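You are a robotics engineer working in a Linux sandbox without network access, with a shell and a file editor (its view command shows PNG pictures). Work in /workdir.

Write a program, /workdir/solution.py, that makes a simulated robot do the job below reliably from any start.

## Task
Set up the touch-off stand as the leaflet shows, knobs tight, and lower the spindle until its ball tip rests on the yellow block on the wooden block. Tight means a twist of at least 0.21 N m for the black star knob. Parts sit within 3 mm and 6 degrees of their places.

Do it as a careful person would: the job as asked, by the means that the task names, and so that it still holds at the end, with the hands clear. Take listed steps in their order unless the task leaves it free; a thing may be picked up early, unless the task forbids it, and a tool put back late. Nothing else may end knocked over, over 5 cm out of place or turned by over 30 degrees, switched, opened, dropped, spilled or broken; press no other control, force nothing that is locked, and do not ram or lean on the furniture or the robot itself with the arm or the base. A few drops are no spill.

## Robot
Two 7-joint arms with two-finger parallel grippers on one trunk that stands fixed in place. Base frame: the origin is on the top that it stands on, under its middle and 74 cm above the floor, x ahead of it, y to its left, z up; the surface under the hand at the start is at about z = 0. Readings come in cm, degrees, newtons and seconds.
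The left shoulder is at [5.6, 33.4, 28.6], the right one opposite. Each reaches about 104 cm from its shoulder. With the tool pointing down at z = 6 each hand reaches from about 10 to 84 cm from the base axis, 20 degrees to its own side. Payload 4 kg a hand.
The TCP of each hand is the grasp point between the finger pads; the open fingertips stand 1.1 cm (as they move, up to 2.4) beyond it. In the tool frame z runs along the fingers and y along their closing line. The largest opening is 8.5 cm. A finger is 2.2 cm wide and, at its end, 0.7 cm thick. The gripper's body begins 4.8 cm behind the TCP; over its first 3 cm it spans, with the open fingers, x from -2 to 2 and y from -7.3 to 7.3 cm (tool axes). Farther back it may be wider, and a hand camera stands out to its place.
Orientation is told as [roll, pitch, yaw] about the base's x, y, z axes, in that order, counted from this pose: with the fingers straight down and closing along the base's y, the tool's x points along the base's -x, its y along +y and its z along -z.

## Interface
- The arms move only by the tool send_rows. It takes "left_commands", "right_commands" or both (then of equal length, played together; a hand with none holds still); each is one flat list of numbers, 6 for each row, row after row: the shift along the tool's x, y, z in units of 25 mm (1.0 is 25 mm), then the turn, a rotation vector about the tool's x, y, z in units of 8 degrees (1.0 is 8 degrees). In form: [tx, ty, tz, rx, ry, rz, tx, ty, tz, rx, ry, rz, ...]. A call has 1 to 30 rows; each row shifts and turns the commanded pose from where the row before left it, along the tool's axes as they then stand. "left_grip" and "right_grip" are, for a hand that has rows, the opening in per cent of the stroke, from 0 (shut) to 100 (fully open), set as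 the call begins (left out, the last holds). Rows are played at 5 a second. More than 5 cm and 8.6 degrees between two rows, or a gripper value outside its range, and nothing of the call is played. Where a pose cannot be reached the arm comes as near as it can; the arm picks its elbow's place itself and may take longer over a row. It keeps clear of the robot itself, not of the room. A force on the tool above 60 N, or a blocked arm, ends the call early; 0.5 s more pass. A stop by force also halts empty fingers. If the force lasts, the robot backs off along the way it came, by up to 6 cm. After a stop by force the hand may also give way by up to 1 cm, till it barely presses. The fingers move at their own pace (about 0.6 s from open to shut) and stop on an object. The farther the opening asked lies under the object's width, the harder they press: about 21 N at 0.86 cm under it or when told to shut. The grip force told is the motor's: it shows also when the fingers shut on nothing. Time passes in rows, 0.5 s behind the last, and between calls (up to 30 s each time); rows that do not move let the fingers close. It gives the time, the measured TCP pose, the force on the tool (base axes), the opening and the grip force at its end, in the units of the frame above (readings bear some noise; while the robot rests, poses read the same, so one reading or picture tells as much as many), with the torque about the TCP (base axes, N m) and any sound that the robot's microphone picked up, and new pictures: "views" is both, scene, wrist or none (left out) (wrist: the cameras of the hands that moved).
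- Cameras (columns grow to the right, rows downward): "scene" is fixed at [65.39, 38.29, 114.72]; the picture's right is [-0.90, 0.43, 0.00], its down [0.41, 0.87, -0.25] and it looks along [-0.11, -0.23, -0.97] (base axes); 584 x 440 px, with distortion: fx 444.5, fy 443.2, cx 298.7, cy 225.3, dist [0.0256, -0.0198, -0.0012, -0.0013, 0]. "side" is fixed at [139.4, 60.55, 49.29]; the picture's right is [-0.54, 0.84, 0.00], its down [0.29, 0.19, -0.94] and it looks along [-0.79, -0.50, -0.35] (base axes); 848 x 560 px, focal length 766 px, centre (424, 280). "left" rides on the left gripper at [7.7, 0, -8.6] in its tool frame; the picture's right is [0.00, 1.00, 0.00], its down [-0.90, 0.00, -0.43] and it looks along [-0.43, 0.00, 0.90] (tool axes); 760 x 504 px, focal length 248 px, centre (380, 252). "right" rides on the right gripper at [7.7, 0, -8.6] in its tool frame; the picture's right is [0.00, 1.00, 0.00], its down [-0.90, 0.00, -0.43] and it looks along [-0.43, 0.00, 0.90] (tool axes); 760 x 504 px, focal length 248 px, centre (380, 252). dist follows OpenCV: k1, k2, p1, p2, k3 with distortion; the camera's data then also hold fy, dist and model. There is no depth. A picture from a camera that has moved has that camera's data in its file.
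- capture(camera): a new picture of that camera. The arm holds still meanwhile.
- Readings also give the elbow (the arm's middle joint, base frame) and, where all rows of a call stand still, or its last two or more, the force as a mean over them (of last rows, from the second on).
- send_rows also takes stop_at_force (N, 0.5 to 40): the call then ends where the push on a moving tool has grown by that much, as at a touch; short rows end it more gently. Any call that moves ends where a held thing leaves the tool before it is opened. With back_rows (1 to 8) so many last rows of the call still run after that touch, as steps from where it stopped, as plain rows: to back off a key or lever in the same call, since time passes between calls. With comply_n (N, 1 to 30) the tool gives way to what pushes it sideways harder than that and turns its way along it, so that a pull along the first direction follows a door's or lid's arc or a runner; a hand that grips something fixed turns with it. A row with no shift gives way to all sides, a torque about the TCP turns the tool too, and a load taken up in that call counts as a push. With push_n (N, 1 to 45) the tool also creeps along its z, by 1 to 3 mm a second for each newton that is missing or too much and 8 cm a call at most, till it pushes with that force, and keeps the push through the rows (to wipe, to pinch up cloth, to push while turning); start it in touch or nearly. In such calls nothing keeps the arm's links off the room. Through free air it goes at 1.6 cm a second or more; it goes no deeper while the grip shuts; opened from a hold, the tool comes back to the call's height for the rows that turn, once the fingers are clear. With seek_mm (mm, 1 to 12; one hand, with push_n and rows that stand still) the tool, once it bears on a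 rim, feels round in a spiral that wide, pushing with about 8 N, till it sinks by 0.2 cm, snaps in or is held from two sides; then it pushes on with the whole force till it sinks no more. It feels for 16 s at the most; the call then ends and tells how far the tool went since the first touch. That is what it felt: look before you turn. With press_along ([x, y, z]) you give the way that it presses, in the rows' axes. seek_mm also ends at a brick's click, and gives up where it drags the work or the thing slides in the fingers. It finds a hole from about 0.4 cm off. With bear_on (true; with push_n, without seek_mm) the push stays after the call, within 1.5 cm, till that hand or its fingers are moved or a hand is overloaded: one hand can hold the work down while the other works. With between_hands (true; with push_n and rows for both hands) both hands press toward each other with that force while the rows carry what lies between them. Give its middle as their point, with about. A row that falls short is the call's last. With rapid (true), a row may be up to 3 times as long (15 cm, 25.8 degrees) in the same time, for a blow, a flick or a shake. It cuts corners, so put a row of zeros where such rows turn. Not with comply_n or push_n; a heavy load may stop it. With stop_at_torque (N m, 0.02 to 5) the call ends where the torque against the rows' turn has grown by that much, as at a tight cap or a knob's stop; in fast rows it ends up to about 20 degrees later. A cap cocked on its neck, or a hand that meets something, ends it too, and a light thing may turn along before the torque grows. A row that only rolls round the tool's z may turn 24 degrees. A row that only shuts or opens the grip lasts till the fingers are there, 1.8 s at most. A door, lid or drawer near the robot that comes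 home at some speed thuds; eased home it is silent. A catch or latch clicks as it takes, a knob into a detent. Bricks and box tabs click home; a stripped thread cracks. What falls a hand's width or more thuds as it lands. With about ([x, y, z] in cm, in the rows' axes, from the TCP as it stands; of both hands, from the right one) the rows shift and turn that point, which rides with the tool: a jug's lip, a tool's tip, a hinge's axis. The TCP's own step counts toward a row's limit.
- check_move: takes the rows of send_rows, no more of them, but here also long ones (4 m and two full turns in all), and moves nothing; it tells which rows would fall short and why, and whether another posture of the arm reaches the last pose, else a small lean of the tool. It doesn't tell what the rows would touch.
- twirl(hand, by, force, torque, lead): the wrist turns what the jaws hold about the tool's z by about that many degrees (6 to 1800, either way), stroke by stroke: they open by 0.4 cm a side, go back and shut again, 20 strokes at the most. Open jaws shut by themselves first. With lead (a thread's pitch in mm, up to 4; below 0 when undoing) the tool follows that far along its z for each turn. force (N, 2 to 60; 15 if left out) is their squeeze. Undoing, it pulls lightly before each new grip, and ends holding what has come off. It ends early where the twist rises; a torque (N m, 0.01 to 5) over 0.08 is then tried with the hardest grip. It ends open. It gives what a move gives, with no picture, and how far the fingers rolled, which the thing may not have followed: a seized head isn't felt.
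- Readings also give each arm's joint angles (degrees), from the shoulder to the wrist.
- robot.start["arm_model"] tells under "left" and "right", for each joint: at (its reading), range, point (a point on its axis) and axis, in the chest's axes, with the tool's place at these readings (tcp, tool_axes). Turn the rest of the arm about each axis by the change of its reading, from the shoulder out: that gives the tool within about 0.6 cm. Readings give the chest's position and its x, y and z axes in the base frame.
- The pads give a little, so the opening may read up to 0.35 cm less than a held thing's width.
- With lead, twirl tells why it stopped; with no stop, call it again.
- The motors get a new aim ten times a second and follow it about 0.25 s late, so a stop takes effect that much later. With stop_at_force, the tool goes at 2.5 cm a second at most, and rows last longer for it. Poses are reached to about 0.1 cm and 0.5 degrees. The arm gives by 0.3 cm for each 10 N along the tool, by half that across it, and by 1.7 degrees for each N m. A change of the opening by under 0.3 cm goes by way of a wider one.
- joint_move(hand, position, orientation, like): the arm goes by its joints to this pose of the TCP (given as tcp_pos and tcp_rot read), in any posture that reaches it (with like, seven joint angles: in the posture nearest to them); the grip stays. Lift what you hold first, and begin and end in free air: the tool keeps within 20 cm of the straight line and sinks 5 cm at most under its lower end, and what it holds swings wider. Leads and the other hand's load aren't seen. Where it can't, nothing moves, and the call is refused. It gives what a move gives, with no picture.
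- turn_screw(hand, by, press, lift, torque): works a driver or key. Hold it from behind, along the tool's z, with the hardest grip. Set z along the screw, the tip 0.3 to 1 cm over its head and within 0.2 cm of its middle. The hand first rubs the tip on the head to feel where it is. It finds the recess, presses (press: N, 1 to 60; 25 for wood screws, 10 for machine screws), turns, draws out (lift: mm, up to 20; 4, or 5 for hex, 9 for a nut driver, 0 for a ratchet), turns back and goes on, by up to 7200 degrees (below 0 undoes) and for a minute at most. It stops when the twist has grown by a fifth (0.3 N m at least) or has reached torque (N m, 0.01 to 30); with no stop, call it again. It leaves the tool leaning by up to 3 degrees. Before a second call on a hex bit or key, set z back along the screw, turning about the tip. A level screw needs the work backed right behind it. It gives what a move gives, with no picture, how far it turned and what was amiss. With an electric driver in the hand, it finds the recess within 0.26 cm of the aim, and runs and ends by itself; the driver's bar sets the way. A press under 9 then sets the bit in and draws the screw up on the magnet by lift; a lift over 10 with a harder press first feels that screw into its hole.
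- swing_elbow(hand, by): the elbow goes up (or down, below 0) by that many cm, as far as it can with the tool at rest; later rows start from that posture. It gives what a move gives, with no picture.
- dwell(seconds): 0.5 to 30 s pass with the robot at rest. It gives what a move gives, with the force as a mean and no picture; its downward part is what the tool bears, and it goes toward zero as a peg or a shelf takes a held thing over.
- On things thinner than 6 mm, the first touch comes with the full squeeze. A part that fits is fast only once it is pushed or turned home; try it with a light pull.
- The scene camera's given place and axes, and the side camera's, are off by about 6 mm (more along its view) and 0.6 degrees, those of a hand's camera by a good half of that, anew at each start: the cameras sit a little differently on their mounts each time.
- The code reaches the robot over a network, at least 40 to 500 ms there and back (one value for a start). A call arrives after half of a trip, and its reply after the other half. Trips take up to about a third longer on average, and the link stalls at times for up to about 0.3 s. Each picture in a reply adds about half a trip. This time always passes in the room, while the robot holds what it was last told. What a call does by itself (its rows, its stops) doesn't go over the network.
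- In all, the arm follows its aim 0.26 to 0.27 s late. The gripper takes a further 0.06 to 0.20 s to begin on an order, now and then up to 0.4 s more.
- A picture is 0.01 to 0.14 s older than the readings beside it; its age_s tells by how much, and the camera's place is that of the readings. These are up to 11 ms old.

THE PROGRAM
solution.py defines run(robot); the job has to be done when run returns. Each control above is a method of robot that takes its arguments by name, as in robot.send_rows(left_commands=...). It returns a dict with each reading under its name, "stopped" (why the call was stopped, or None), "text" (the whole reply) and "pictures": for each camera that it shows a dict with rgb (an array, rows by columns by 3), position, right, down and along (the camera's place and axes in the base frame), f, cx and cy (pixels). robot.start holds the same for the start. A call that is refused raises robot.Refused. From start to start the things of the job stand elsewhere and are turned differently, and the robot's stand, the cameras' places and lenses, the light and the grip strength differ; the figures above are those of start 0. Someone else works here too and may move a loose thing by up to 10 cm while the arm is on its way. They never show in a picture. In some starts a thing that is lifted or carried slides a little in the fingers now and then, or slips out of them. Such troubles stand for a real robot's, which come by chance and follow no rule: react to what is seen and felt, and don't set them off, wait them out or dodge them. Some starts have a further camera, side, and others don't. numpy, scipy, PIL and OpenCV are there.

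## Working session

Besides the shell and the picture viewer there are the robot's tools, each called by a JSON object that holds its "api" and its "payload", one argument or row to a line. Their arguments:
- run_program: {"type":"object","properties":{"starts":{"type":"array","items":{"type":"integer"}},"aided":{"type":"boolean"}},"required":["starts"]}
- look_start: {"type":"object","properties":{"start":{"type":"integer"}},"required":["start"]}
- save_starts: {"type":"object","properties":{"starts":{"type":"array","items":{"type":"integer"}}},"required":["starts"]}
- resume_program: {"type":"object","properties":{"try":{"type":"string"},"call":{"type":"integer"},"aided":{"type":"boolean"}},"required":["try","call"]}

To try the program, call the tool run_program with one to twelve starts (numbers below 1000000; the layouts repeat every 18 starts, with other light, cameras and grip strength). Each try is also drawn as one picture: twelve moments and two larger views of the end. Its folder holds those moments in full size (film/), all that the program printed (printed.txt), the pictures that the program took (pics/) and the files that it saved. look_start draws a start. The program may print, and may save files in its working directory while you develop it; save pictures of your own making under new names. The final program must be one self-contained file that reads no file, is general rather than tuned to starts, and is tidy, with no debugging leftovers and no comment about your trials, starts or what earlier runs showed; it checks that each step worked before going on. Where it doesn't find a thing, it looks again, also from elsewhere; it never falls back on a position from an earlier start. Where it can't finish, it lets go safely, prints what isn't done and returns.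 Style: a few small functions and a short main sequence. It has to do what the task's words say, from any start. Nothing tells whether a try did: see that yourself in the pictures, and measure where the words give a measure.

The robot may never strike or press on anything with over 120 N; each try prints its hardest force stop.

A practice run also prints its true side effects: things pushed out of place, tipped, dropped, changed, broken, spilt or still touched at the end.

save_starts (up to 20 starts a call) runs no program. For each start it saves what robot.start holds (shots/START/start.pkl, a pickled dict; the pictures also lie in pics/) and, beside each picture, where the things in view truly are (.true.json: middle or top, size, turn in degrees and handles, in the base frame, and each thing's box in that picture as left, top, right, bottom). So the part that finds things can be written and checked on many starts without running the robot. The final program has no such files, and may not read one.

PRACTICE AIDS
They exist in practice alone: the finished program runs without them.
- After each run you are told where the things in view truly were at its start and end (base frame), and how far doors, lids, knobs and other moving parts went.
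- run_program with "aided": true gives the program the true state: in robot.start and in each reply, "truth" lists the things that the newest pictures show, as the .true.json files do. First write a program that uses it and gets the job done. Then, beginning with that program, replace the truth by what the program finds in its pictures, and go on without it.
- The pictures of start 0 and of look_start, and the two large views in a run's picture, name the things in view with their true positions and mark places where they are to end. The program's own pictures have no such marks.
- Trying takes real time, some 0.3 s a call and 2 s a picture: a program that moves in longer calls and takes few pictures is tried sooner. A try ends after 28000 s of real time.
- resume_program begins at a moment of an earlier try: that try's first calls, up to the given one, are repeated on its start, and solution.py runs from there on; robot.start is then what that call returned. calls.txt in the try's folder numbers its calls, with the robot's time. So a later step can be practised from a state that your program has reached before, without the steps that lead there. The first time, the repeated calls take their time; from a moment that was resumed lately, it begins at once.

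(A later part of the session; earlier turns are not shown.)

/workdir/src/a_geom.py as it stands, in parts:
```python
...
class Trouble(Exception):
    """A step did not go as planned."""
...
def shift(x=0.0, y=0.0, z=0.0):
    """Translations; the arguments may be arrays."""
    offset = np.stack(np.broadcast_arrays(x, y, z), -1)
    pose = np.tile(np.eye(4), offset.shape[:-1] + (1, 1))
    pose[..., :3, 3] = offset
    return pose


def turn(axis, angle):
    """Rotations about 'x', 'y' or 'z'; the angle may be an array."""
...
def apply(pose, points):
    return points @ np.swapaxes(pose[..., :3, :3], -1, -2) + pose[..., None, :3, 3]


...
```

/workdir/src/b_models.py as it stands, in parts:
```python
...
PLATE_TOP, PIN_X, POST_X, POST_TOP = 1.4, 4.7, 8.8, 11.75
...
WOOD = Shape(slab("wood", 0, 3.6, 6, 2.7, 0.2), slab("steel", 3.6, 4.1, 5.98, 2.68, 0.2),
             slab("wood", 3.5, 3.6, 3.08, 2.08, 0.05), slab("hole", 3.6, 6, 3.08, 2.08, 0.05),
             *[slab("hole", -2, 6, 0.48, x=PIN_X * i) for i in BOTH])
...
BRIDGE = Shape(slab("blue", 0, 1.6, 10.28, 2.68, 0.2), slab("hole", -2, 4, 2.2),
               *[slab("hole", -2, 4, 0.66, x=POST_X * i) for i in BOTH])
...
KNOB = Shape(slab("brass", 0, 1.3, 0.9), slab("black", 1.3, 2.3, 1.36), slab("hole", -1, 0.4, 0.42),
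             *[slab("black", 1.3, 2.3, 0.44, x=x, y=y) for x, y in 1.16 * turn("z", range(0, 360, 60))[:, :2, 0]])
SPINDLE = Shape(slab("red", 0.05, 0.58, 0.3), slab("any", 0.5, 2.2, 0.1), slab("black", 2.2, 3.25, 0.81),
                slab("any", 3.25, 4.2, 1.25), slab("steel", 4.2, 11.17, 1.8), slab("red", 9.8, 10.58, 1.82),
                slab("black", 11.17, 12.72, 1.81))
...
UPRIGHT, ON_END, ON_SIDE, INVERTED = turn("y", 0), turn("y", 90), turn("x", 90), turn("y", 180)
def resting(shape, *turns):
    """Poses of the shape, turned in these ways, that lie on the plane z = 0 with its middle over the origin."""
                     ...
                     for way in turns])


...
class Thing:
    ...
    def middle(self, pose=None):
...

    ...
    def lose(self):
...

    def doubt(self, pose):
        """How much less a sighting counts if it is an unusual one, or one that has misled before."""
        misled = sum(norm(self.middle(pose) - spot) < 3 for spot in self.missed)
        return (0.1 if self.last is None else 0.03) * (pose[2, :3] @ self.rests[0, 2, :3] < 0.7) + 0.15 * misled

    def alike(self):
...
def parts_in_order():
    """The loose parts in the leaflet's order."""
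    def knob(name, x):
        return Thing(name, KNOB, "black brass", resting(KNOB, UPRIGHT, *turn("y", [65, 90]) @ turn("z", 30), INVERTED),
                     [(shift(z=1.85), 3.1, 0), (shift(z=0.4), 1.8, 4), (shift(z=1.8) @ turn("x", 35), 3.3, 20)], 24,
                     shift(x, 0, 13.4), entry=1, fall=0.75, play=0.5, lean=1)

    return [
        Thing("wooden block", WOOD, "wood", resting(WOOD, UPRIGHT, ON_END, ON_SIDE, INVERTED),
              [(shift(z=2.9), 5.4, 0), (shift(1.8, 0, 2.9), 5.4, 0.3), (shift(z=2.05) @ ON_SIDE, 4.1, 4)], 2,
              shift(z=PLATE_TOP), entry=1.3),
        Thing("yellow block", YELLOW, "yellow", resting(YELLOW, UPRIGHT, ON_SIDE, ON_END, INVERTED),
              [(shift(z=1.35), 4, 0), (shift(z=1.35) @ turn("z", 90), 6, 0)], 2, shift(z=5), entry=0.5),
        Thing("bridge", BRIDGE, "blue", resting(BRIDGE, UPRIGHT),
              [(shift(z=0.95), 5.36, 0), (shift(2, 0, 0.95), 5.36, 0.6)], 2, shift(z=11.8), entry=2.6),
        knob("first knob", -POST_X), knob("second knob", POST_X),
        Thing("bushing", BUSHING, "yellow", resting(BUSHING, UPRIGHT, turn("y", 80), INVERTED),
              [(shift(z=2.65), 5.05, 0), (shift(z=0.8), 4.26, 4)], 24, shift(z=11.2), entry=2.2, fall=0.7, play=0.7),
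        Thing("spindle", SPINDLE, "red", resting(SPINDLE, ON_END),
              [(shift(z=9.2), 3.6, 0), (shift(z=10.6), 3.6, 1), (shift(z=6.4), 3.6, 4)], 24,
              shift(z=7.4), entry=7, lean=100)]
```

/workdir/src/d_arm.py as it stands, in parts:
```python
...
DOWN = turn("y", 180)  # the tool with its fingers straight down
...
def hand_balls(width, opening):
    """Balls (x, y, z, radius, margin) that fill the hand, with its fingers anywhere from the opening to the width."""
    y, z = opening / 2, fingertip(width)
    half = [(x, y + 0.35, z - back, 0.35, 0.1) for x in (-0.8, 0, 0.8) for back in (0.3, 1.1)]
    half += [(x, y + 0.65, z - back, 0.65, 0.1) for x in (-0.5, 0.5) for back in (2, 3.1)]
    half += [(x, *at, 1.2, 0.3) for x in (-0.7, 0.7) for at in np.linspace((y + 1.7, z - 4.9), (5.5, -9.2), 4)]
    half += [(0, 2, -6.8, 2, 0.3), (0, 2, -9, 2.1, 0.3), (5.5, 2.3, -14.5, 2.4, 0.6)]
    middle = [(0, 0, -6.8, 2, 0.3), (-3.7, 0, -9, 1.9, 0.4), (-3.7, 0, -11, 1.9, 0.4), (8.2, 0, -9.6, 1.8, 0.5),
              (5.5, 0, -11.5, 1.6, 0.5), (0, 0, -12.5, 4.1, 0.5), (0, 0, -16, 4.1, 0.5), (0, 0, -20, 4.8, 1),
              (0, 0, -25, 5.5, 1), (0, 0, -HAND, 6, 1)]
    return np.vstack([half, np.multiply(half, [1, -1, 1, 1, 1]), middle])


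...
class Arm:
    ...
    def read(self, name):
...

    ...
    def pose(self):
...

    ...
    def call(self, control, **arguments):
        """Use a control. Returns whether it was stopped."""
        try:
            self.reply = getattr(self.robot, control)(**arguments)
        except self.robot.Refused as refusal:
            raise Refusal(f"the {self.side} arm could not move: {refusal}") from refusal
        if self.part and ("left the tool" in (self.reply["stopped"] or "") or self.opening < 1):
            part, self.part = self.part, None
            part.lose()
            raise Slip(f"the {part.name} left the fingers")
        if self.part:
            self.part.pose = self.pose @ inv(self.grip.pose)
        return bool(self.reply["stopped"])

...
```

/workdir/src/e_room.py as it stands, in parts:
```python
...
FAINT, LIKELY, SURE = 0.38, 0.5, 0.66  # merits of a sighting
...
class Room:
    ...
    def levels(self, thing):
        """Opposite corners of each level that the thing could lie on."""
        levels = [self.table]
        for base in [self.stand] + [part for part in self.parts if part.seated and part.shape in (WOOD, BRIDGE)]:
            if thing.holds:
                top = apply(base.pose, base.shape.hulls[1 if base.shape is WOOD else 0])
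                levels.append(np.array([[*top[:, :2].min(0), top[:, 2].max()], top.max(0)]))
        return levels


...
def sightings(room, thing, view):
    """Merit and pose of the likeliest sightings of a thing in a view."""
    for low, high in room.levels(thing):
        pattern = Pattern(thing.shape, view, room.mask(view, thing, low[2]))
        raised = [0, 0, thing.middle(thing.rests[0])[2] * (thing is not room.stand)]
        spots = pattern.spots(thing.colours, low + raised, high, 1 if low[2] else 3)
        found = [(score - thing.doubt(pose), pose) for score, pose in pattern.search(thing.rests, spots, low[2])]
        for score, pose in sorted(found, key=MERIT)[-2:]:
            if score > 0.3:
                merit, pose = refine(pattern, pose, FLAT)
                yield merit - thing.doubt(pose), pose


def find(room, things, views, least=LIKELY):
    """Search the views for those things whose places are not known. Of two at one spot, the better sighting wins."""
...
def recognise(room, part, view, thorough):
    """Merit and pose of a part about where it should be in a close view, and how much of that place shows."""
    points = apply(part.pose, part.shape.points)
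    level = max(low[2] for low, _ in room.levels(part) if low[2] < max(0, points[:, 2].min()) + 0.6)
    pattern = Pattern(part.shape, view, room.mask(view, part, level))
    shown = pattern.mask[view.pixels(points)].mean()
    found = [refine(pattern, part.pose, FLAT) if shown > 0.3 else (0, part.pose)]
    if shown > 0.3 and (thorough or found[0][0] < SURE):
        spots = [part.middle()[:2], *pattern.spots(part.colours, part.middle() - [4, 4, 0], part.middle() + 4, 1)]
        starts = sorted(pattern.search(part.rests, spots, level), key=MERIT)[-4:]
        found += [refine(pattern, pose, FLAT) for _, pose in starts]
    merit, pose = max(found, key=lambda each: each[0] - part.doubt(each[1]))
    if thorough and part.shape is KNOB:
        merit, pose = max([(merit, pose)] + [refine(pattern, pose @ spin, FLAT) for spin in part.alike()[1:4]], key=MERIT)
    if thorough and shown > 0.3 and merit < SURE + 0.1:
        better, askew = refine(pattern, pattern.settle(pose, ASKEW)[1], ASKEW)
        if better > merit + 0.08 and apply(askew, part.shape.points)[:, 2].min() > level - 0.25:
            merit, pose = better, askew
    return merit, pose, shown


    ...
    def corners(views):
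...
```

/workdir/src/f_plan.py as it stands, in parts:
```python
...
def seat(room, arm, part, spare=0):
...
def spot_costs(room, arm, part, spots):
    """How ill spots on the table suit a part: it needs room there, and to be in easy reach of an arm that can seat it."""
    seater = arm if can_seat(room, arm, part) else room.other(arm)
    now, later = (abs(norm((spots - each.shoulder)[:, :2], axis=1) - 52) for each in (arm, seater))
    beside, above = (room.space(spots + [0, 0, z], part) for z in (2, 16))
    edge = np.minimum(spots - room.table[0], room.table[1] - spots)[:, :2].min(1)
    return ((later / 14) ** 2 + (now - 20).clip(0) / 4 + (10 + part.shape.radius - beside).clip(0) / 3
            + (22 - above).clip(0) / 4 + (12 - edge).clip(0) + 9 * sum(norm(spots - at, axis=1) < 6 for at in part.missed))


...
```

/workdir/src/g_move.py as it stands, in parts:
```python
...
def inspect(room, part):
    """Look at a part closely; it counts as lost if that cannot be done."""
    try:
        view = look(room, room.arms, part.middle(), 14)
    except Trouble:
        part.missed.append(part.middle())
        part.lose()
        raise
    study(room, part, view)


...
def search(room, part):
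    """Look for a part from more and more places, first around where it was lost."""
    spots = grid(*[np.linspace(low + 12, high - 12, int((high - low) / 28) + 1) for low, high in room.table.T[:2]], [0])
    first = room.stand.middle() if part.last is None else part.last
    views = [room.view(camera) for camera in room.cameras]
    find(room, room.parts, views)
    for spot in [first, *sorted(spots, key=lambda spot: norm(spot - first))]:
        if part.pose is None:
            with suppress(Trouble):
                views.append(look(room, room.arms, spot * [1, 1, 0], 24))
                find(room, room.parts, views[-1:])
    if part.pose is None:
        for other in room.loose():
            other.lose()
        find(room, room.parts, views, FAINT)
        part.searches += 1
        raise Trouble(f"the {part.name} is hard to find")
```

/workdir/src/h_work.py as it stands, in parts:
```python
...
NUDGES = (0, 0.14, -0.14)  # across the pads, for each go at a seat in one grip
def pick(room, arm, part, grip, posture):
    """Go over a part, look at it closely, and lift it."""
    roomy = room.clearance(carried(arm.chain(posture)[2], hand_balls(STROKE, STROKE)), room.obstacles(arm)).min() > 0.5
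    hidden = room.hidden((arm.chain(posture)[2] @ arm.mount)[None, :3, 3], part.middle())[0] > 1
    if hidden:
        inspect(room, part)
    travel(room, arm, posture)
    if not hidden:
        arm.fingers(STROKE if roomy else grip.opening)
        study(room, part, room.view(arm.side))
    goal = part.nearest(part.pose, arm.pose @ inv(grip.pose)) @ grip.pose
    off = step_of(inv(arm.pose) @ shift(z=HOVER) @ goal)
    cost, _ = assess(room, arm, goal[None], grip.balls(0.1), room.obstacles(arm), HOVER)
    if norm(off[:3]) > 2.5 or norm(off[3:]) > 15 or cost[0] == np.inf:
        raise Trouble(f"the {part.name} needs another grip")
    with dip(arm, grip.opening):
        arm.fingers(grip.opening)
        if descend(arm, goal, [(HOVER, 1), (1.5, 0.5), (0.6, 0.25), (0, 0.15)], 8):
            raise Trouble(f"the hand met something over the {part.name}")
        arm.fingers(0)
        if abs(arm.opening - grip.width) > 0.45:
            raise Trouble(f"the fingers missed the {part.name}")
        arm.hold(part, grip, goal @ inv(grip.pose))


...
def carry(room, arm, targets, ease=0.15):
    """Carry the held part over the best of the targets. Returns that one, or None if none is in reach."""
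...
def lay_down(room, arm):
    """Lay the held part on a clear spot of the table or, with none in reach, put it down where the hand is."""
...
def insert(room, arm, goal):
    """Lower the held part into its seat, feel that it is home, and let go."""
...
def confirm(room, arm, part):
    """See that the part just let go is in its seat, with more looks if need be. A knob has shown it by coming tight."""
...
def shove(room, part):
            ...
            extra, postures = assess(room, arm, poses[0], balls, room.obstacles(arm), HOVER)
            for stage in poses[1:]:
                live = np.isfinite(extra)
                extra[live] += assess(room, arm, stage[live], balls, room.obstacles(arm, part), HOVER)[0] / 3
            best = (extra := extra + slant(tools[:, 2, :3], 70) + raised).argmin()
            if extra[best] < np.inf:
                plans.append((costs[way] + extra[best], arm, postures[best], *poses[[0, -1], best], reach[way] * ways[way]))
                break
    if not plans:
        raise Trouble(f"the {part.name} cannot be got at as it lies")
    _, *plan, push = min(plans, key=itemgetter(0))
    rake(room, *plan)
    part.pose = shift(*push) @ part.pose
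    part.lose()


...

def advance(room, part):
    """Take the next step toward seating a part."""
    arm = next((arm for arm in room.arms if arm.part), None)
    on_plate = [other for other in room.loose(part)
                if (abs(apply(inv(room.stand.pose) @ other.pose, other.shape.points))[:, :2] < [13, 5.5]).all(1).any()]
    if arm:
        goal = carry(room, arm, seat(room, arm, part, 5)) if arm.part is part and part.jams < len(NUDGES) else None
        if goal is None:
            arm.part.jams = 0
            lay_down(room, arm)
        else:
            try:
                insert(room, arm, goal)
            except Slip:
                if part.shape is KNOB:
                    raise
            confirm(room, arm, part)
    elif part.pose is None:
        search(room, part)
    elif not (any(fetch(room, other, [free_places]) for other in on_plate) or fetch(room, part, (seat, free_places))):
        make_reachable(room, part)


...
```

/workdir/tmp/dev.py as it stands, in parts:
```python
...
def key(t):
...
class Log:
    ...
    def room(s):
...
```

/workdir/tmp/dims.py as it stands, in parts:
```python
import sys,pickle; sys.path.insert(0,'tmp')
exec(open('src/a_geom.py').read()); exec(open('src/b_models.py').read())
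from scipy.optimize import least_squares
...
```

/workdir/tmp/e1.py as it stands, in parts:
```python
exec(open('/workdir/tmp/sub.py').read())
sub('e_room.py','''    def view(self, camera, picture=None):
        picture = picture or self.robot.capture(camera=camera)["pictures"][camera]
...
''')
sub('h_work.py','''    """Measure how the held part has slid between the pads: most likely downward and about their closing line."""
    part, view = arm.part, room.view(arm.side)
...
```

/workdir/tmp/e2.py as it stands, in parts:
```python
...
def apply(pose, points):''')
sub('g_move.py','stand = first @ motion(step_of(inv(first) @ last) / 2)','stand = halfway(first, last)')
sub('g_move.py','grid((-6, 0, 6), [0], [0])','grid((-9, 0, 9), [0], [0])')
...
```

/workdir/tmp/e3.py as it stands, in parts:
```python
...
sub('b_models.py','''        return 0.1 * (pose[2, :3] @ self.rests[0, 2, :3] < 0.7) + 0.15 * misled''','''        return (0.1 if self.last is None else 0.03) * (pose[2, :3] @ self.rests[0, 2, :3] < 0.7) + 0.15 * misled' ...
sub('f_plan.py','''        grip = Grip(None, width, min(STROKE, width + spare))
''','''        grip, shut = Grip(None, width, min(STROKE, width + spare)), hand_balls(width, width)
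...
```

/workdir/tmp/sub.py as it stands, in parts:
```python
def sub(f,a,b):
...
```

```bash
cd /workdir; head -70 runs/011_start36/printed.txt | cut -c1-200; echo ......; grep -n -B6 -A2 "fingers missed" runs/011_start43/printed.txt | cut -c1-200 | head -70
```

```text
  [0 t0/0] begin 06:51:14 ['scene', 'right', 'left', 'side']
  [10 t29/44] calibrated right [49.983, 9.491, 0.0, 0.0, 0.0, 179.907] [  7.42   0.06  -8.1  -19.87 -20.03  88.32]
  [20 t49/73] calibrated left [49.991, 9.487, 0.0, 0.0, 0.0, 179.966] [  7.65  -0.18  -8.37 -19.5  -20.56  88.11]
  [20 t49/90] leaflet [ 49.62 -20.4   13.47] 170.9 [([49.7, -20.5, 13.3], 171.0)]
  [20 t49/240] stock [[-14.0, -44.0, 0.0], [118.0, 43.0, 0.0]] [('wood', [66.5, 23.0, 2.0]), ('yell', [89.3, 14.7, 1.2]), ('brid', [87.8, -1.1, 0.8]), ('firs', [22.2, 2.3, 1.1]), ('seco', [21.0, 17.7,
  [20 t49/240]     wooden block err [ 0.1  -0.03 -0.05] true tilt 0
  [20 t49/240]     yellow block err [ 0.09 -0.12 -0.  ] true tilt 0
  [20 t49/240]     bridge err [-0.05 -0.12  0.  ] true tilt 0
  [20 t49/240]     first knob err [-0.07  0.08 -0.05] true tilt 0
  [20 t49/240]     second knob err [ 0.02  0.04 -0.05] true tilt 0
  [20 t49/240]     bushing err [-0.08  0.08 -0.05] true tilt 0
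  [20 t49/240]     spindle err [-0.04 -0.03  0.02] true tilt 90
  [24 t89/281] recognise wooden block merit 0.79 shown 1.00 moved [-0.08  0.05  0.  ] tilt 0
  [24 t89/281] study wooden block [66.43 23.02  2.05] err [ 0.03  0.02 -0.05] true tilt 0
  [31 t105/298] picked wooden block left tilt 67 width 5.38 off [ 0.12  0.   -0.05  0.    0.1   0.  ]
  [34 t116/315] CHAOS dropped wooden block [69.61 22.1  10.54] tilt 150
  [38 t116/328] found wooden block [63.52 22.66  2.05] tilt 180 err [ 0.22  0.06 -0.05] true tilt 180
  [42 t133/347] recognise wooden block merit 0.93 shown 1.00 moved [-0.27 -0.09 -0.  ] tilt 180
  [42 t133/347] study wooden block [63.25 22.57  2.05] err [-0.05 -0.03 -0.05] true tilt 180
the fingers missed the wooden block
  [53 t156/381] recognise wooden block merit 0.92 shown 1.00 moved [0.19 0.12 0.  ] tilt 180
  [53 t156/381] study wooden block [63.44 22.68  2.05] err [-0.06 -0.02 -0.05] true tilt 180
the fingers missed the wooden block
  [64 t179/408] recognise wooden block merit 0.94 shown 1.00 moved [0.19 0.03 0.  ] tilt 180
  [64 t179/408] study wooden block [63.63 22.72  2.05] err [ 0.03  0.02 -0.05] true tilt 180
the fingers missed the wooden block
  [75 t202/438] recognise wooden block merit 0.94 shown 1.00 moved [0.13 0.   0.  ] tilt 180
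  [75 t202/438] study wooden block [63.76 22.72  2.05] err [-0.04  0.02 -0.05] true tilt 180
the fingers missed the wooden block
  [86 t224/465] recognise wooden block merit 0.94 shown 1.00 moved [0.25 0.05 0.  ] tilt 180
  [86 t224/465] study wooden block [64.01 22.77  2.05] err [ 0.01 -0.03 -0.05] true tilt 180
  [93 t239/482] picked wooden block left tilt 45 width 5.38 off [ 0.37  0.   -0.36 -0.    0.1   0.  ]
      REFUSED 94 joint_move it found no way there; nothing moved
      stop 95 joint_move stopped (left hand): the held thing left the tool; the commanded pose  [65.77, 15.88, 32.08] [-0.1, 0.4, 1.4] [-0.01, 0.18, -0.06] ['heard: thud']
the wooden block left the fingers
  [99 t245/504] found wooden block [76.09 13.67  2.05] tilt 180 err [ 0.19  0.07 -0.05] true tilt 180
  [102 t259/524] recognise wooden block merit 0.86 shown 1.00 moved [-0.16 -0.07 -0.  ] tilt 180
  [102 t259/524] study wooden block [75.93 13.6   2.05] err [ 0.03  0.   -0.05] true tilt 180
      stop 109 send_rows stopped in row 4 (left hand): the held thing left the tool; the comman [75.45, 12.8, 8.85] [0.6, -0.5, 1.5] [0.05, -0.03, 0.03] []
the wooden block left the fingers
  [113 t274/553] found wooden block [76.13 13.4   2.05] tilt 180 err [ 0.03 -0.   -0.05] true tilt 180
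  [117 t292/577] recognise wooden block merit 0.87 shown 1.00 moved [-0. -0.  0.] tilt 180
  [117 t292/577] study wooden block [76.13 13.4   2.05] err [ 0.03 -0.   -0.05] true tilt 180
  [124 t307/596] picked wooden block right tilt 38 width 5.44 off [-0.14  0.   -0.08  0.   -0.1   0.  ]
  [127 t316/616] gauge 0.53 0.49 0.45 0.57 0.52 slid [-0.  0. -0.] ry 0.0 err [-0.19 -0.3   0.24] true tilt 89
      stop 131 send_rows stopped in row 7 (right hand): the force on the tool changed by as muc [39.76, 30.63, 7.15] [0.7, -0.4, -0.8] [0.03, -0.01, 0.01] []
  [131 t325/628] lowered True off [ 0.27 -0.02  0.09  0.22  0.4  -0.06] tool tilt 53
  [133 t330/633] laid down
  [138 t351/661] recognise wooden block merit 0.81 shown 0.78 moved [ 0.16  0.25 -0.28] tilt 90
  [138 t351/661] study wooden block [40.18 31.34  6.  ] err [-0.02  0.04  0.  ] true tilt 90
  [145 t367/678] picked wooden block left tilt 53 width 5.39 off [ 0.04  0.    0.07  0.   -0.1   0.  ]
  [148 t375/694] gauge 0.68 0.70 0.71 0.69 0.70 slid [-0.  0.  0.] ry 0.0 err [ 0.04 -0.02 -0.03] true tilt 1
      stop 152 send_rows stopped in row 7 (left hand): the force on the tool changed by as much [54.92, 30.56, 3.53] [-1.2, -0.4, -1.0] [0.04, 0.09, 0.04] []
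  [152 t384/705] lowered True off [ 0.01 -0.09  0.   -0.08  0.    0.16] tool tilt 37
  [154 t390/709] laid down
  [157 t395/717] recognise wooden block merit 0.82 shown 1.00 moved [-0.03 -0.03 -0.  ] tilt 0
  [157 t395/717] study wooden block [54.89 30.96  2.05] err [-0.01 -0.04 -0.05] true tilt 0
  [164 t410/733] picked wooden block left tilt 7 width 5.42 off [-0.01 -0.   -0.02  0.   -0.2   0.  ]
      stop 165 joint_move stopped (left hand): the held thing left the tool; the commanded pose  [54.65, 24.18, 15.18] [-0.4, -1.0, 0.7] [0.1, -0.02, -0.01] []
the wooden block left the fingers
  [169 t413/743] found wooden block [58.44 27.37  2.05] tilt 0 err [-0.06 -0.13 -0.05] true tilt 0
  [172 t419/753] recognise wooden block merit 0.87 shown 1.00 moved [-0.01  0.16  0.  ] tilt 0
  [172 t419/753] study wooden block [58.43 27.53  2.05] err [-0.07  0.03 -0.05] true tilt 0
  [179 t434/768] picked wooden block left tilt 8 width 5.42 off [ 0.01  0.   -0.04  0.    0.1   0.  ]
  [181 t439/778] gauge 0.81 0.81 0.81 0.82 0.83 slid [0. 0. 0.] ry -0.0 err [-0.   -0.03  0.02] true tilt 0
      stop 185 send_rows stopped in row 11 (left hand): the force on the tool changed by as muc [49.75, 9.46, 5.52] [0.7, 1.3, 1.3] [-0.01, 0.1, -0.07] []
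  [185 t452/796] lowered True off [ 0.09  0.02  0.01 -0.1   0.1  -0.15] tool tilt 8
  [188 t460/807] seated? wooden block True 0.78 [ 0.11  0.01 -0.05  0.03 -0.37 -0.24] err [ 0.09 -0.01 -0.05] true tilt 0
  [188 t460/807] == installed wooden block True cpu 140
  [191 t468/819] recognise yellow block merit 0.96 shown 1.00 moved [-0.09 -0.02  0.  ] tilt 0
......
71-  [191 t527/882] CHAOS dropped bridge [62.81 19.05 14.6 ] tilt 150
72-  [195 t527/898] found bridge [61.48 23.82  0.8 ] tilt 0 err [-1.32  4.02 -8.7 ] true tilt 133
73-  [199 t538/915] recognise bridge merit 0.28 shown 0.87 moved [-5.29  1.56  0.  ] tilt 0
74-the bridge is not where it seemed to be
75-  [202 t544/927] recognise bridge merit 0.63 shown 1.00 moved [ 0.03 -0.14  0.  ] tilt 0
76-  [202 t544/927] study bridge [64.6  16.81  2.2 ] err [0.1  0.31 0.6 ] true tilt 163
77:the fingers missed the bridge
78-  [213 t564/953] recognise bridge merit 0.61 shown 1.00 moved [1.5  1.91 0.  ] tilt 0
79-  [213 t564/953] study bridge [66.09 18.72  2.2 ] err [-0.41  0.52  1.4 ] true tilt 180
80:the fingers missed the bridge
81-  [224 t583/974] recognise bridge merit 0.64 shown 1.00 moved [0.13 0.13 0.  ] tilt 0
82-  [224 t583/974] study bridge [66.23 18.85  2.2 ] err [-0.27  0.65  1.4 ] true tilt 180
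83:the fingers missed the bridge
84-  [235 t603/999] recognise bridge merit 0.56 shown 1.00 moved [-0.53 -0.31  0.  ] tilt 0
85-  [235 t603/999] study bridge [65.7  18.54  2.2 ] err [-0.5   0.64  1.4 ] true tilt 180
--
139-  [455 t1370/2835] picked bushing left tilt 68 width 5.08 off [ 0.03 -0.    0.04  0.    0.    0.  ]
140-      stop 458 send_rows None [70.0, 12.86, 12.1] [0.6, 0.6, 0.2] [0.04, -0.01, -0.01] ['heard: thud']
141-  [458 t1383/2857] CHAOS dropped bushing [70.   11.43 12.99] tilt 150
142-  [462 t1383/2871] found bushing [67.25 18.85  1.55] tilt 0 err [-0.85 -0.65 -0.05] true tilt 0
143-  [466 t1399/2899] recognise bushing merit 0.85 shown 1.00 moved [0.85 0.69 0.  ] tilt 0
144-  [466 t1399/2899] study bushing [68.11 19.54  1.55] err [ 0.01  0.04 -0.05] true tilt 0
145:the fingers missed the bushing
146-  [477 t1421/2936] recognise bushing merit -0.10 shown 1.00 moved [0. 0. 0.] tilt 0
147-the bushing is not where it seemed to be
```

```bash
cd /workdir; export OMP_NUM_THREADS=1; cat > tmp/t51.py <<'E'
exec(open('/workdir/tmp/dev.py').read())
def show(name,ks):
    g=Log(name)
    for k in ks:
        n,a,r=g.L[k]
        if isinstance(r,str) or 'left_tcp_pos' not in r: print(k,n,[(t['name'][:8],t['centre'],t['yaw'],t['tilt']) for t in r.get('truth',[]) if key(t) in KEYS]); continue
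        h=a.get('hand') or ('left' if 'left_commands' in a else 'right'); roll,pitch,yaw=r[h+'_tcp_rot']; T=shift(*r[h+'_tcp_pos'])@turn('z',yaw)@turn('y',pitch)@turn('x',roll)@DOWN
        print(k,n,a.get(h+'_grip'),r[h+'_tcp_pos'],'y',T[:3,1],'z',T[:3,2],'w',r[h+'_grip_width'],r[h+'_gripper_force'],r[h+'_contact_force'],r['stopped'])
KEYS=('wood',); show('011_start36',range(42,53)); show('011_start36',range(88,94))
KEYS=('bushing',); show('011_start43',range(466,478))
E
python3 tmp/t51.py; grep -c "fingers missed" runs/0*/printed.txt
```

```text
42 capture [('small wo', [63.3, 22.6, 2.1], 16.0, 180)]
43 send_rows 84.70588235294117 [62.48, 22.37, 10.26] y [ 0.27 -0.96 -0.  ] z [ 0.68  0.19 -0.71] w 7.23 0.1 [0.3, -0.2, -0.4] None
44 send_rows None [62.25, 22.23, 10.26] y [ 0.28 -0.96  0.  ] z [ 0.68  0.19 -0.71] w 7.23 0.1 [0.6, 0.4, -0.4] None
45 send_rows None [62.14, 22.24, 3.85] y [ 0.28 -0.96  0.  ] z [ 0.68  0.19 -0.71] w 7.23 0.0 [-0.2, 0.7, -0.5] None
46 send_rows None [62.3, 22.28, 2.89] y [ 0.28 -0.96 -0.  ] z [ 0.68  0.2  -0.71] w 7.23 0.1 [0.5, 0.3, 0.4] None
47 send_rows None [62.13, 22.3, 2.28] y [ 0.28 -0.96 -0.  ] z [ 0.68  0.2  -0.71] w 7.23 0.0 [-0.3, 0.2, 0.2] None
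48 send_rows 0.0 [62.25, 22.31, 2.72] y [ 0.27 -0.96  0.  ] z [ 0.68  0.19 -0.71] w 5.93 20.8 [0.6, -1.1, 6.9] None
49 send_rows 84.70588235294117 [62.2, 22.31, 2.78] y [ 0.27 -0.96  0.  ] z [ 0.67  0.19 -0.72] w 7.18 0.1 [0.1, 0.1, 0.6] None
50 send_rows None [62.21, 22.18, 9.92] y [ 0.27 -0.96  0.  ] z [ 0.68  0.19 -0.71] w 7.18 0.2 [0.6, -0.3, 0.0] None
51 joint_move None [62.22, 22.28, 10.3] y [ 0.27 -0.96  0.  ] z [ 0.68  0.19 -0.71] w 7.18 0.0 [-0.4, -0.1, 0.4] None
52 send_rows 100.0 [62.2, 22.26, 10.23] y [ 0.27 -0.96 -0.  ] z [ 0.68  0.19 -0.71] w 8.49 0.0 [0.8, 0.4, -0.5] None
88 send_rows None [62.93, 22.52, 10.33] y [ 0.27 -0.96 -0.  ] z [ 0.68  0.19 -0.71] w 7.23 0.0 [1.2, 0.1, -0.1] None
89 send_rows None [62.82, 22.44, 3.85] y [ 0.27 -0.96 -0.  ] z [ 0.68  0.2  -0.71] w 7.23 0.1 [0.3, 0.3, -0.3] None
90 send_rows None [63.26, 22.61, 2.74] y [ 0.27 -0.96 -0.  ] z [ 0.68  0.2  -0.71] w 7.23 0.0 [0.1, 0.4, -0.1] None
91 send_rows None [62.88, 22.43, 2.42] y [ 0.27 -0.96  0.  ] z [ 0.68  0.19 -0.7 ] w 7.23 0.1 [-0.4, -0.6, -0.1] None
92 send_rows 0.0 [63.01, 22.37, 2.8] y [ 0.27 -0.96  0.01] z [ 0.68  0.19 -0.71] w 5.84 20.5 [0.2, 0.0, 6.5] None
93 send_rows None [62.63, 22.33, 9.87] y [ 0.27 -0.96  0.  ] z [ 0.68  0.19 -0.71] w 5.38 22.7 [0.6, -0.4, -1.1] None
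466 capture [('brass gu', [68.1, 19.5, 1.6], 125.0, 0)]
467 send_rows 80.58823529411764 [67.27, 18.86, 11.56] y [ 0.23 -0.97  0.  ] z [-0. -0. -1.] w 6.88 0.1 [0.2, -0.1, 0.1] None
468 send_rows None [68.12, 19.59, 11.63] y [ 0.27 -0.96  0.  ] z [ 0. -0. -1.] w 6.88 0.0 [0.0, 0.5, 0.9] None
469 send_rows None [68.01, 19.61, 4.94] y [ 0.27 -0.96  0.  ] z [-0. -0. -1.] w 6.88 0.0 [-0.1, -0.4, 0.5] None
470 send_rows None [68.14, 19.48, 4.23] y [ 0.27 -0.96  0.  ] z [-0. -0. -1.] w 6.88 0.1 [-0.1, 0.6, 0.0] None
471 send_rows None [68.12, 19.56, 3.41] y [ 0.27 -0.96  0.  ] z [-0. -0. -1.] w 6.88 0.0 [-0.6, -0.7, 0.4] None
472 send_rows 0.0 [68.14, 19.58, 3.51] y [ 0.27 -0.96  0.  ] z [-0. -0. -1.] w 0.02 28.0 [-0.3, -0.8, -0.3] None
473 send_rows 80.58823529411764 [68.14, 19.58, 3.51] y [ 0.27 -0.96  0.  ] z [-0. -0. -1.] w 6.85 0.1 [-0.1, -0.3, -0.5] None
474 send_rows None [68.0, 19.63, 11.62] y [ 0.27 -0.96  0.  ] z [ 0.  0. -1.] w 6.85 0.0 [-0.5, 0.0, -0.3] None
475 joint_move None [68.12, 19.51, 11.54] y [ 0.27 -0.96  0.  ] z [-0. -0. -1.] w 6.85 0.1 [-0.2, 0.6, 0.7] None
476 send_rows 100.0 [68.12, 19.51, 11.55] y [ 0.27 -0.96  0.  ] z [-0. -0. -1.] w 8.54 0.1 [-0.2, -0.5, 1.1] None
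477 capture [('brass gu', [72.9, 12.1, 1.6], 124.0, 0)]
runs/002_start0/printed.txt:0
runs/003_start3/printed.txt:0
runs/004_start3/printed.txt:0
runs/006_start3/printed.txt:0
runs/007_start3/printed.txt:0
runs/008_start0/printed.txt:0
runs/008_start3/printed.txt:0
runs/009_start10/printed.txt:0
runs/009_start9/printed.txt:0
runs/010_start12/printed.txt:1
runs/010_start17/printed.txt:1
runs/010_start19/printed.txt:0
runs/010_start23/printed.txt:0
runs/010_start3/printed.txt:0
runs/010_start32/printed.txt:0
runs/010_start34/printed.txt:0
runs/010_start8/printed.txt:0
runs/011_start36/printed.txt:4
runs/011_start40/printed.txt:0
runs/011_start41/printed.txt:1
runs/011_start42/printed.txt:0
runs/011_start43/printed.txt:4
runs/011_start45/printed.txt:0
runs/011_start47/printed.txt:0
runs/011_start50/printed.txt:0
```

```bash
cd /workdir; export OMP_NUM_THREADS=1 OPENBLAS_NUM_THREADS=1; python3 - <<'E'
exec(open('tmp/sub.py').read())
sub('d_arm.py','''    half += [(0, 2, -6.8, 2, 0.3)''','''    half += [(x, *at, 0.55, 0.05) for x in (-1.3, 0, 1.3)
             for at in np.linspace((width / 2 + 0.77, z - 4.45), (1.32, -7.75), 7)[:4]]
    half += [(0, 2, -6.8, 2, 0.3)''')
sub('b_models.py','''    def doubt(self, pose):
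        """How much less a sighting counts if it is an unusual one, or one that has misled before."""
        misled = sum(norm(self.middle(pose) - spot) < 3 for spot in self.missed)
        return (0.1 if self.last is None else 0.03) * (pose[2, :3] @ self.rests[0, 2, :3] < 0.7) + 0.15 * misled
''','''    def dismiss(self):
        """Lose the thing, and be wary of seeing it at this place again."""
        self.missed.append(self.middle())
        self.lose()

    def doubt(self, pose):
        """How much less a sighting counts if it is an unusual one, or one that has misled before."""
        at, tumbled = self.middle(pose), pose[2, :3] @ self.rests[0, 2, :3] < 0.7
        misled = 0.15 * sum(norm(at - spot) < 3 for spot in self.missed)
        if self.last is None:
            return misled + 0.1 * tumbled
        return misled + 0.03 * tumbled + 0.07 * (at[2] > POST_TOP) + np.clip(norm((at - self.last)[:2]) / 300 - 0.06, 0, 0.12)
''')
sub('b_models.py','resting(SPINDLE, ON_END)','resting(SPINDLE, ON_END, INVERTED)')
sub('e_room.py','''        for base in [self.stand] + [part for part in self.parts if part.seated and part.shape in (WOOD, BRIDGE)]:
            if thing.holds:
                top = apply(base.pose, base.shape.hulls[1 if base.shape is WOOD else 0])
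                levels.append(np.array([[*top[:, :2].min(0), top[:, 2].max()], top.max(0)]))
        return levels
''','''        wood, yellow, bridge = self.parts[:3]
        for base, bare in ((self.stand, True), (wood, wood.seated and not yellow.seated), (bridge, bridge.seated)):
            if bare and thing.holds:
                top = apply(base.pose, base.shape.hulls[1 if base is wood else 0])
                levels.append(np.array([[*top[:, :2].min(0), top[:, 2].max()], top.max(0)]))
        return levels


def over(point, low, high):
    """Whether a point lies over the level with these corners."""
    return ((point > low - 0.3) & (point < high + 0.3))[:2].all()
''')
sub('e_room.py','''            if score > 0.3:
                merit, pose''','''            if score > 0.3 and over(thing.middle(pose), low, high):
                merit, pose''')
sub('e_room.py','''    level = max(low[2] for low, _ in room.levels(part) if low[2] < max(0, points[:, 2].min()) + 0.6)
''','''    level = max([0] + [low[2] for low, high in room.levels(part)
                       if low[2] < points[:, 2].min() + 0.6 and over(part.middle(), low, high)])
''')
sub('g_move.py','''        part.missed.append(part.middle())
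        part.lose()
        raise
''','''        part.dismiss()
        raise
''')
sub('g_move.py','''    find(room, room.parts, views)
    for spot in [first,''','''    find(room, room.parts, views, SURE)
    for spot in [first,''')
sub('g_move.py','''                find(room, room.parts, views[-1:])
''','''                find(room, room.parts, views[::-1] if spot is first else views[-1:])
''')
sub('f_plan.py','''(22 - above).clip(0) / 4 + (12 - edge).clip(0) + 9 * sum(norm(spots - at, axis=1) < 6 for at in part.missed))''',
'''(22 - above).clip(0) / 4 + ((22 - edge).clip(0) / 5) ** 2
            + 9 * sum(norm(spots - at, axis=1) < 6 for at in part.missed))''')
sub('h_work.py','''            raise Trouble(f"the fingers missed the {part.name}")''','''            part.lose()
            raise Trouble(f"the fingers missed the {part.name}")''')
sub('h_work.py','''    if not plans:
        raise Trouble''','''    if not plans:
        part.dismiss()
        raise Trouble''')
sub('h_work.py','''def advance(room, part):''','''def set_in(room, arm, part):
    """Take the held part to its seat. Returns whether this grip allows that. One that slips there may fall home."""
    try:
        if (goal := carry(room, arm, seat(room, arm, part, 5))) is None:
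            return False
        insert(room, arm, goal)
    except Slip:
        if part.shape is KNOB or norm((part.last - room.stand.middle())[:2]) > 3:
            raise
    confirm(room, arm, part)
    return True


def advance(room, part):''')
sub('h_work.py','''        goal = carry(room, arm, seat(room, arm, part, 5)) if arm.part is part and part.jams < len(NUDGES) else None
        if goal is None:
            arm.part.jams = 0
            lay_down(room, arm)
        else:
            try:
                insert(room, arm, goal)
            except Slip:
                if part.shape is KNOB:
                    raise
            confirm(room, arm, part)
''','''        if not (arm.part is part and part.jams < len(NUDGES) and set_in(room, arm, part)):
            arm.part.jams = 0
            lay_down(room, arm)
''')
E
./build.sh dev; (timeout 560 python3 tmp/mock.py -p 0 1 2 3 4 5 6 7 8 > tmp/o1.txt 2>&1 &  timeout 560 python3 tmp/mock.py -p 9 10 11 12 13 14 15 16 17 > tmp/o2.txt 2>&1; wait); cat tmp/o1.txt tmp/o2.txt | awk '/^start/{printf "\n%s: ",$2;next} /pick/{printf "%s%s ",substr($2,1,4),$(NF-1);next} /insert/{printf "(%s) ",$3;next} {printf "[%s] ",$0}' | sed 's/  */ /g'
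```

```text
1525 lines

0: wood7 (7) yell30 [ lay_down] yell0 (0) brid30 (30) firs0 (0) seco0 (0) bush0 (0) spin30 (60) [The stand is set up and the spindle rests on the block.] [ clock 712 hops 33 pics 27 cpu 9] 
1: spin8 [ lay_down] wood7 (8) yell15 (15) [ make_reachable] [ drag] [ -> [68.37 9.61 0.8 ]] brid0 (0) firs0 (0) seco0 (0) bush0 (0) spin45 (45) [The stand is set up and the spindle rests on the block.] [ clock 731 hops 34 pics 28 cpu 14] 
2: wood8 (7) yell0 (0) brid23 (23) firs0 (0) seco0 (0) bush7 (8) spin22 (68) [The stand is set up and the spindle rests on the block.] [ clock 678 hops 31 pics 25 cpu 7] 
3: wood7 (7) yell0 (0) brid8 (8) firs0 (0) seco52 [ lay_down] seco0 (0) bush0 (0) spin7 (82) [The stand is set up and the spindle rests on the block.] [ clock 711 hops 35 pics 27 cpu 8] 
4: wood7 (7) yell0 (0) brid8 (7) firs0 (0) seco45 [ lay_down] seco0 (0) bush38 (37) spin21 (75) [The stand is set up and the spindle rests on the block.] [ clock 744 hops 38 pics 27 cpu 7] 
5: wood7 (7) yell0 (0) brid0 (0) firs15 [ lay_down] firs0 (0) seco38 [ lay_down] seco0 (0) bush0 (0) spin38 (52) [The stand is set up and the spindle rests on the block.] [ clock 737 hops 37 pics 29 cpu 12] 
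6: wood8 (8) yell0 (0) brid8 (7) firs0 (0) seco0 (0) bush7 (7) spin30 (60) [The stand is set up and the spindle rests on the block.] [ clock 681 hops 31 pics 25 cpu 8] 
7: spin0 [ lay_down] wood8 (7) yell0 (0) brid37 (37) firs0 (0) seco0 (0) bush8 (8) spin15 (75) [The stand is set up and the spindle rests on the block.] [ clock 716 hops 33 pics 27 cpu 13] 
8: wood8 (8) yell0 (0) brid8 (7) [ make_reachable] spin0 [ lay_down] firs16 [ lay_down] firs65 (0) seco30 [ lay_down] seco0 (0) bush38 (38) spin45 (45) [The stand is set up and the spindle rests on the block.] [ clock 795 hops 44 pics 32 cpu 30] 
9: wood7 (7) yell23 (23) brid0 (0) firs0 (0) seco0 (0) bush8 (7) spin15 (75) [The stand is set up and the spindle rests on the block.] [ clock 683 hops 32 pics 25 cpu 9] 
10: wood8 (7) yell8 (8) [ make_reachable] [ drag] [ -> [68.7 24.1 0.8]] brid0 (0) firs0 (0) seco0 (0) bush0 (0) spin15 (75) [The stand is set up and the spindle rests on the block.] [ clock 698 hops 30 pics 26 cpu 8] 
11: wood7 (7) yell15 (15) brid8 (7) firs0 (0) seco0 (0) bush15 (15) spin21 (75) [The stand is set up and the spindle rests on the block.] [ clock 696 hops 29 pics 25 cpu 7] 
12: wood7 (8) yell7 (7) brid52 [ lay_down] brid7 (8) firs0 (0) seco0 (0) bush0 (0) spin0 (90) [The stand is set up and the spindle rests on the block.] [ clock 719 hops 35 pics 27 cpu 9] 
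13: wood8 (7) yell22 (23) brid8 (8) firs0 (0) seco0 (0) bush8 (7) spin22 (68) [The stand is set up and the spindle rests on the block.] [ clock 684 hops 35 pics 25 cpu 8] 
14: wood8 (8) yell0 (0) brid0 (0) firs0 (0) seco15 [ lay_down] seco0 (0) bush8 (8) spin30 (60) [The stand is set up and the spindle rests on the block.] [ clock 706 hops 33 pics 27 cpu 10] 
15: wood7 (7) yell0 (0) brid7 (8) firs0 (0) seco0 (0) bush0 (0) spin45 (45) [The stand is set up and the spindle rests on the block.] [ clock 684 hops 34 pics 25 cpu 8] 
16: spin5 [ lay_down] wood8 (7) yell0 (0) brid0 (0) firs0 (0) seco52 [ lay_down] seco0 (0) bush0 (0) spin8 (83) [The stand is set up and the spindle rests on the block.] [ clock 756 hops 37 pics 29 cpu 13] 
17: wood7 (7) yell0 (0) brid23 (23) firs0 (0) seco0 (0) bush0 (0) spin15 (90) [The stand is set up and the spindle rests on the block.] [ clock 673 hops 32 pics 25 cpu 7] 
```

```bash
cd /workdir; cp -r src tmp/bak/src_012; grep -c CHAOS solution.py
```

```text
0
```

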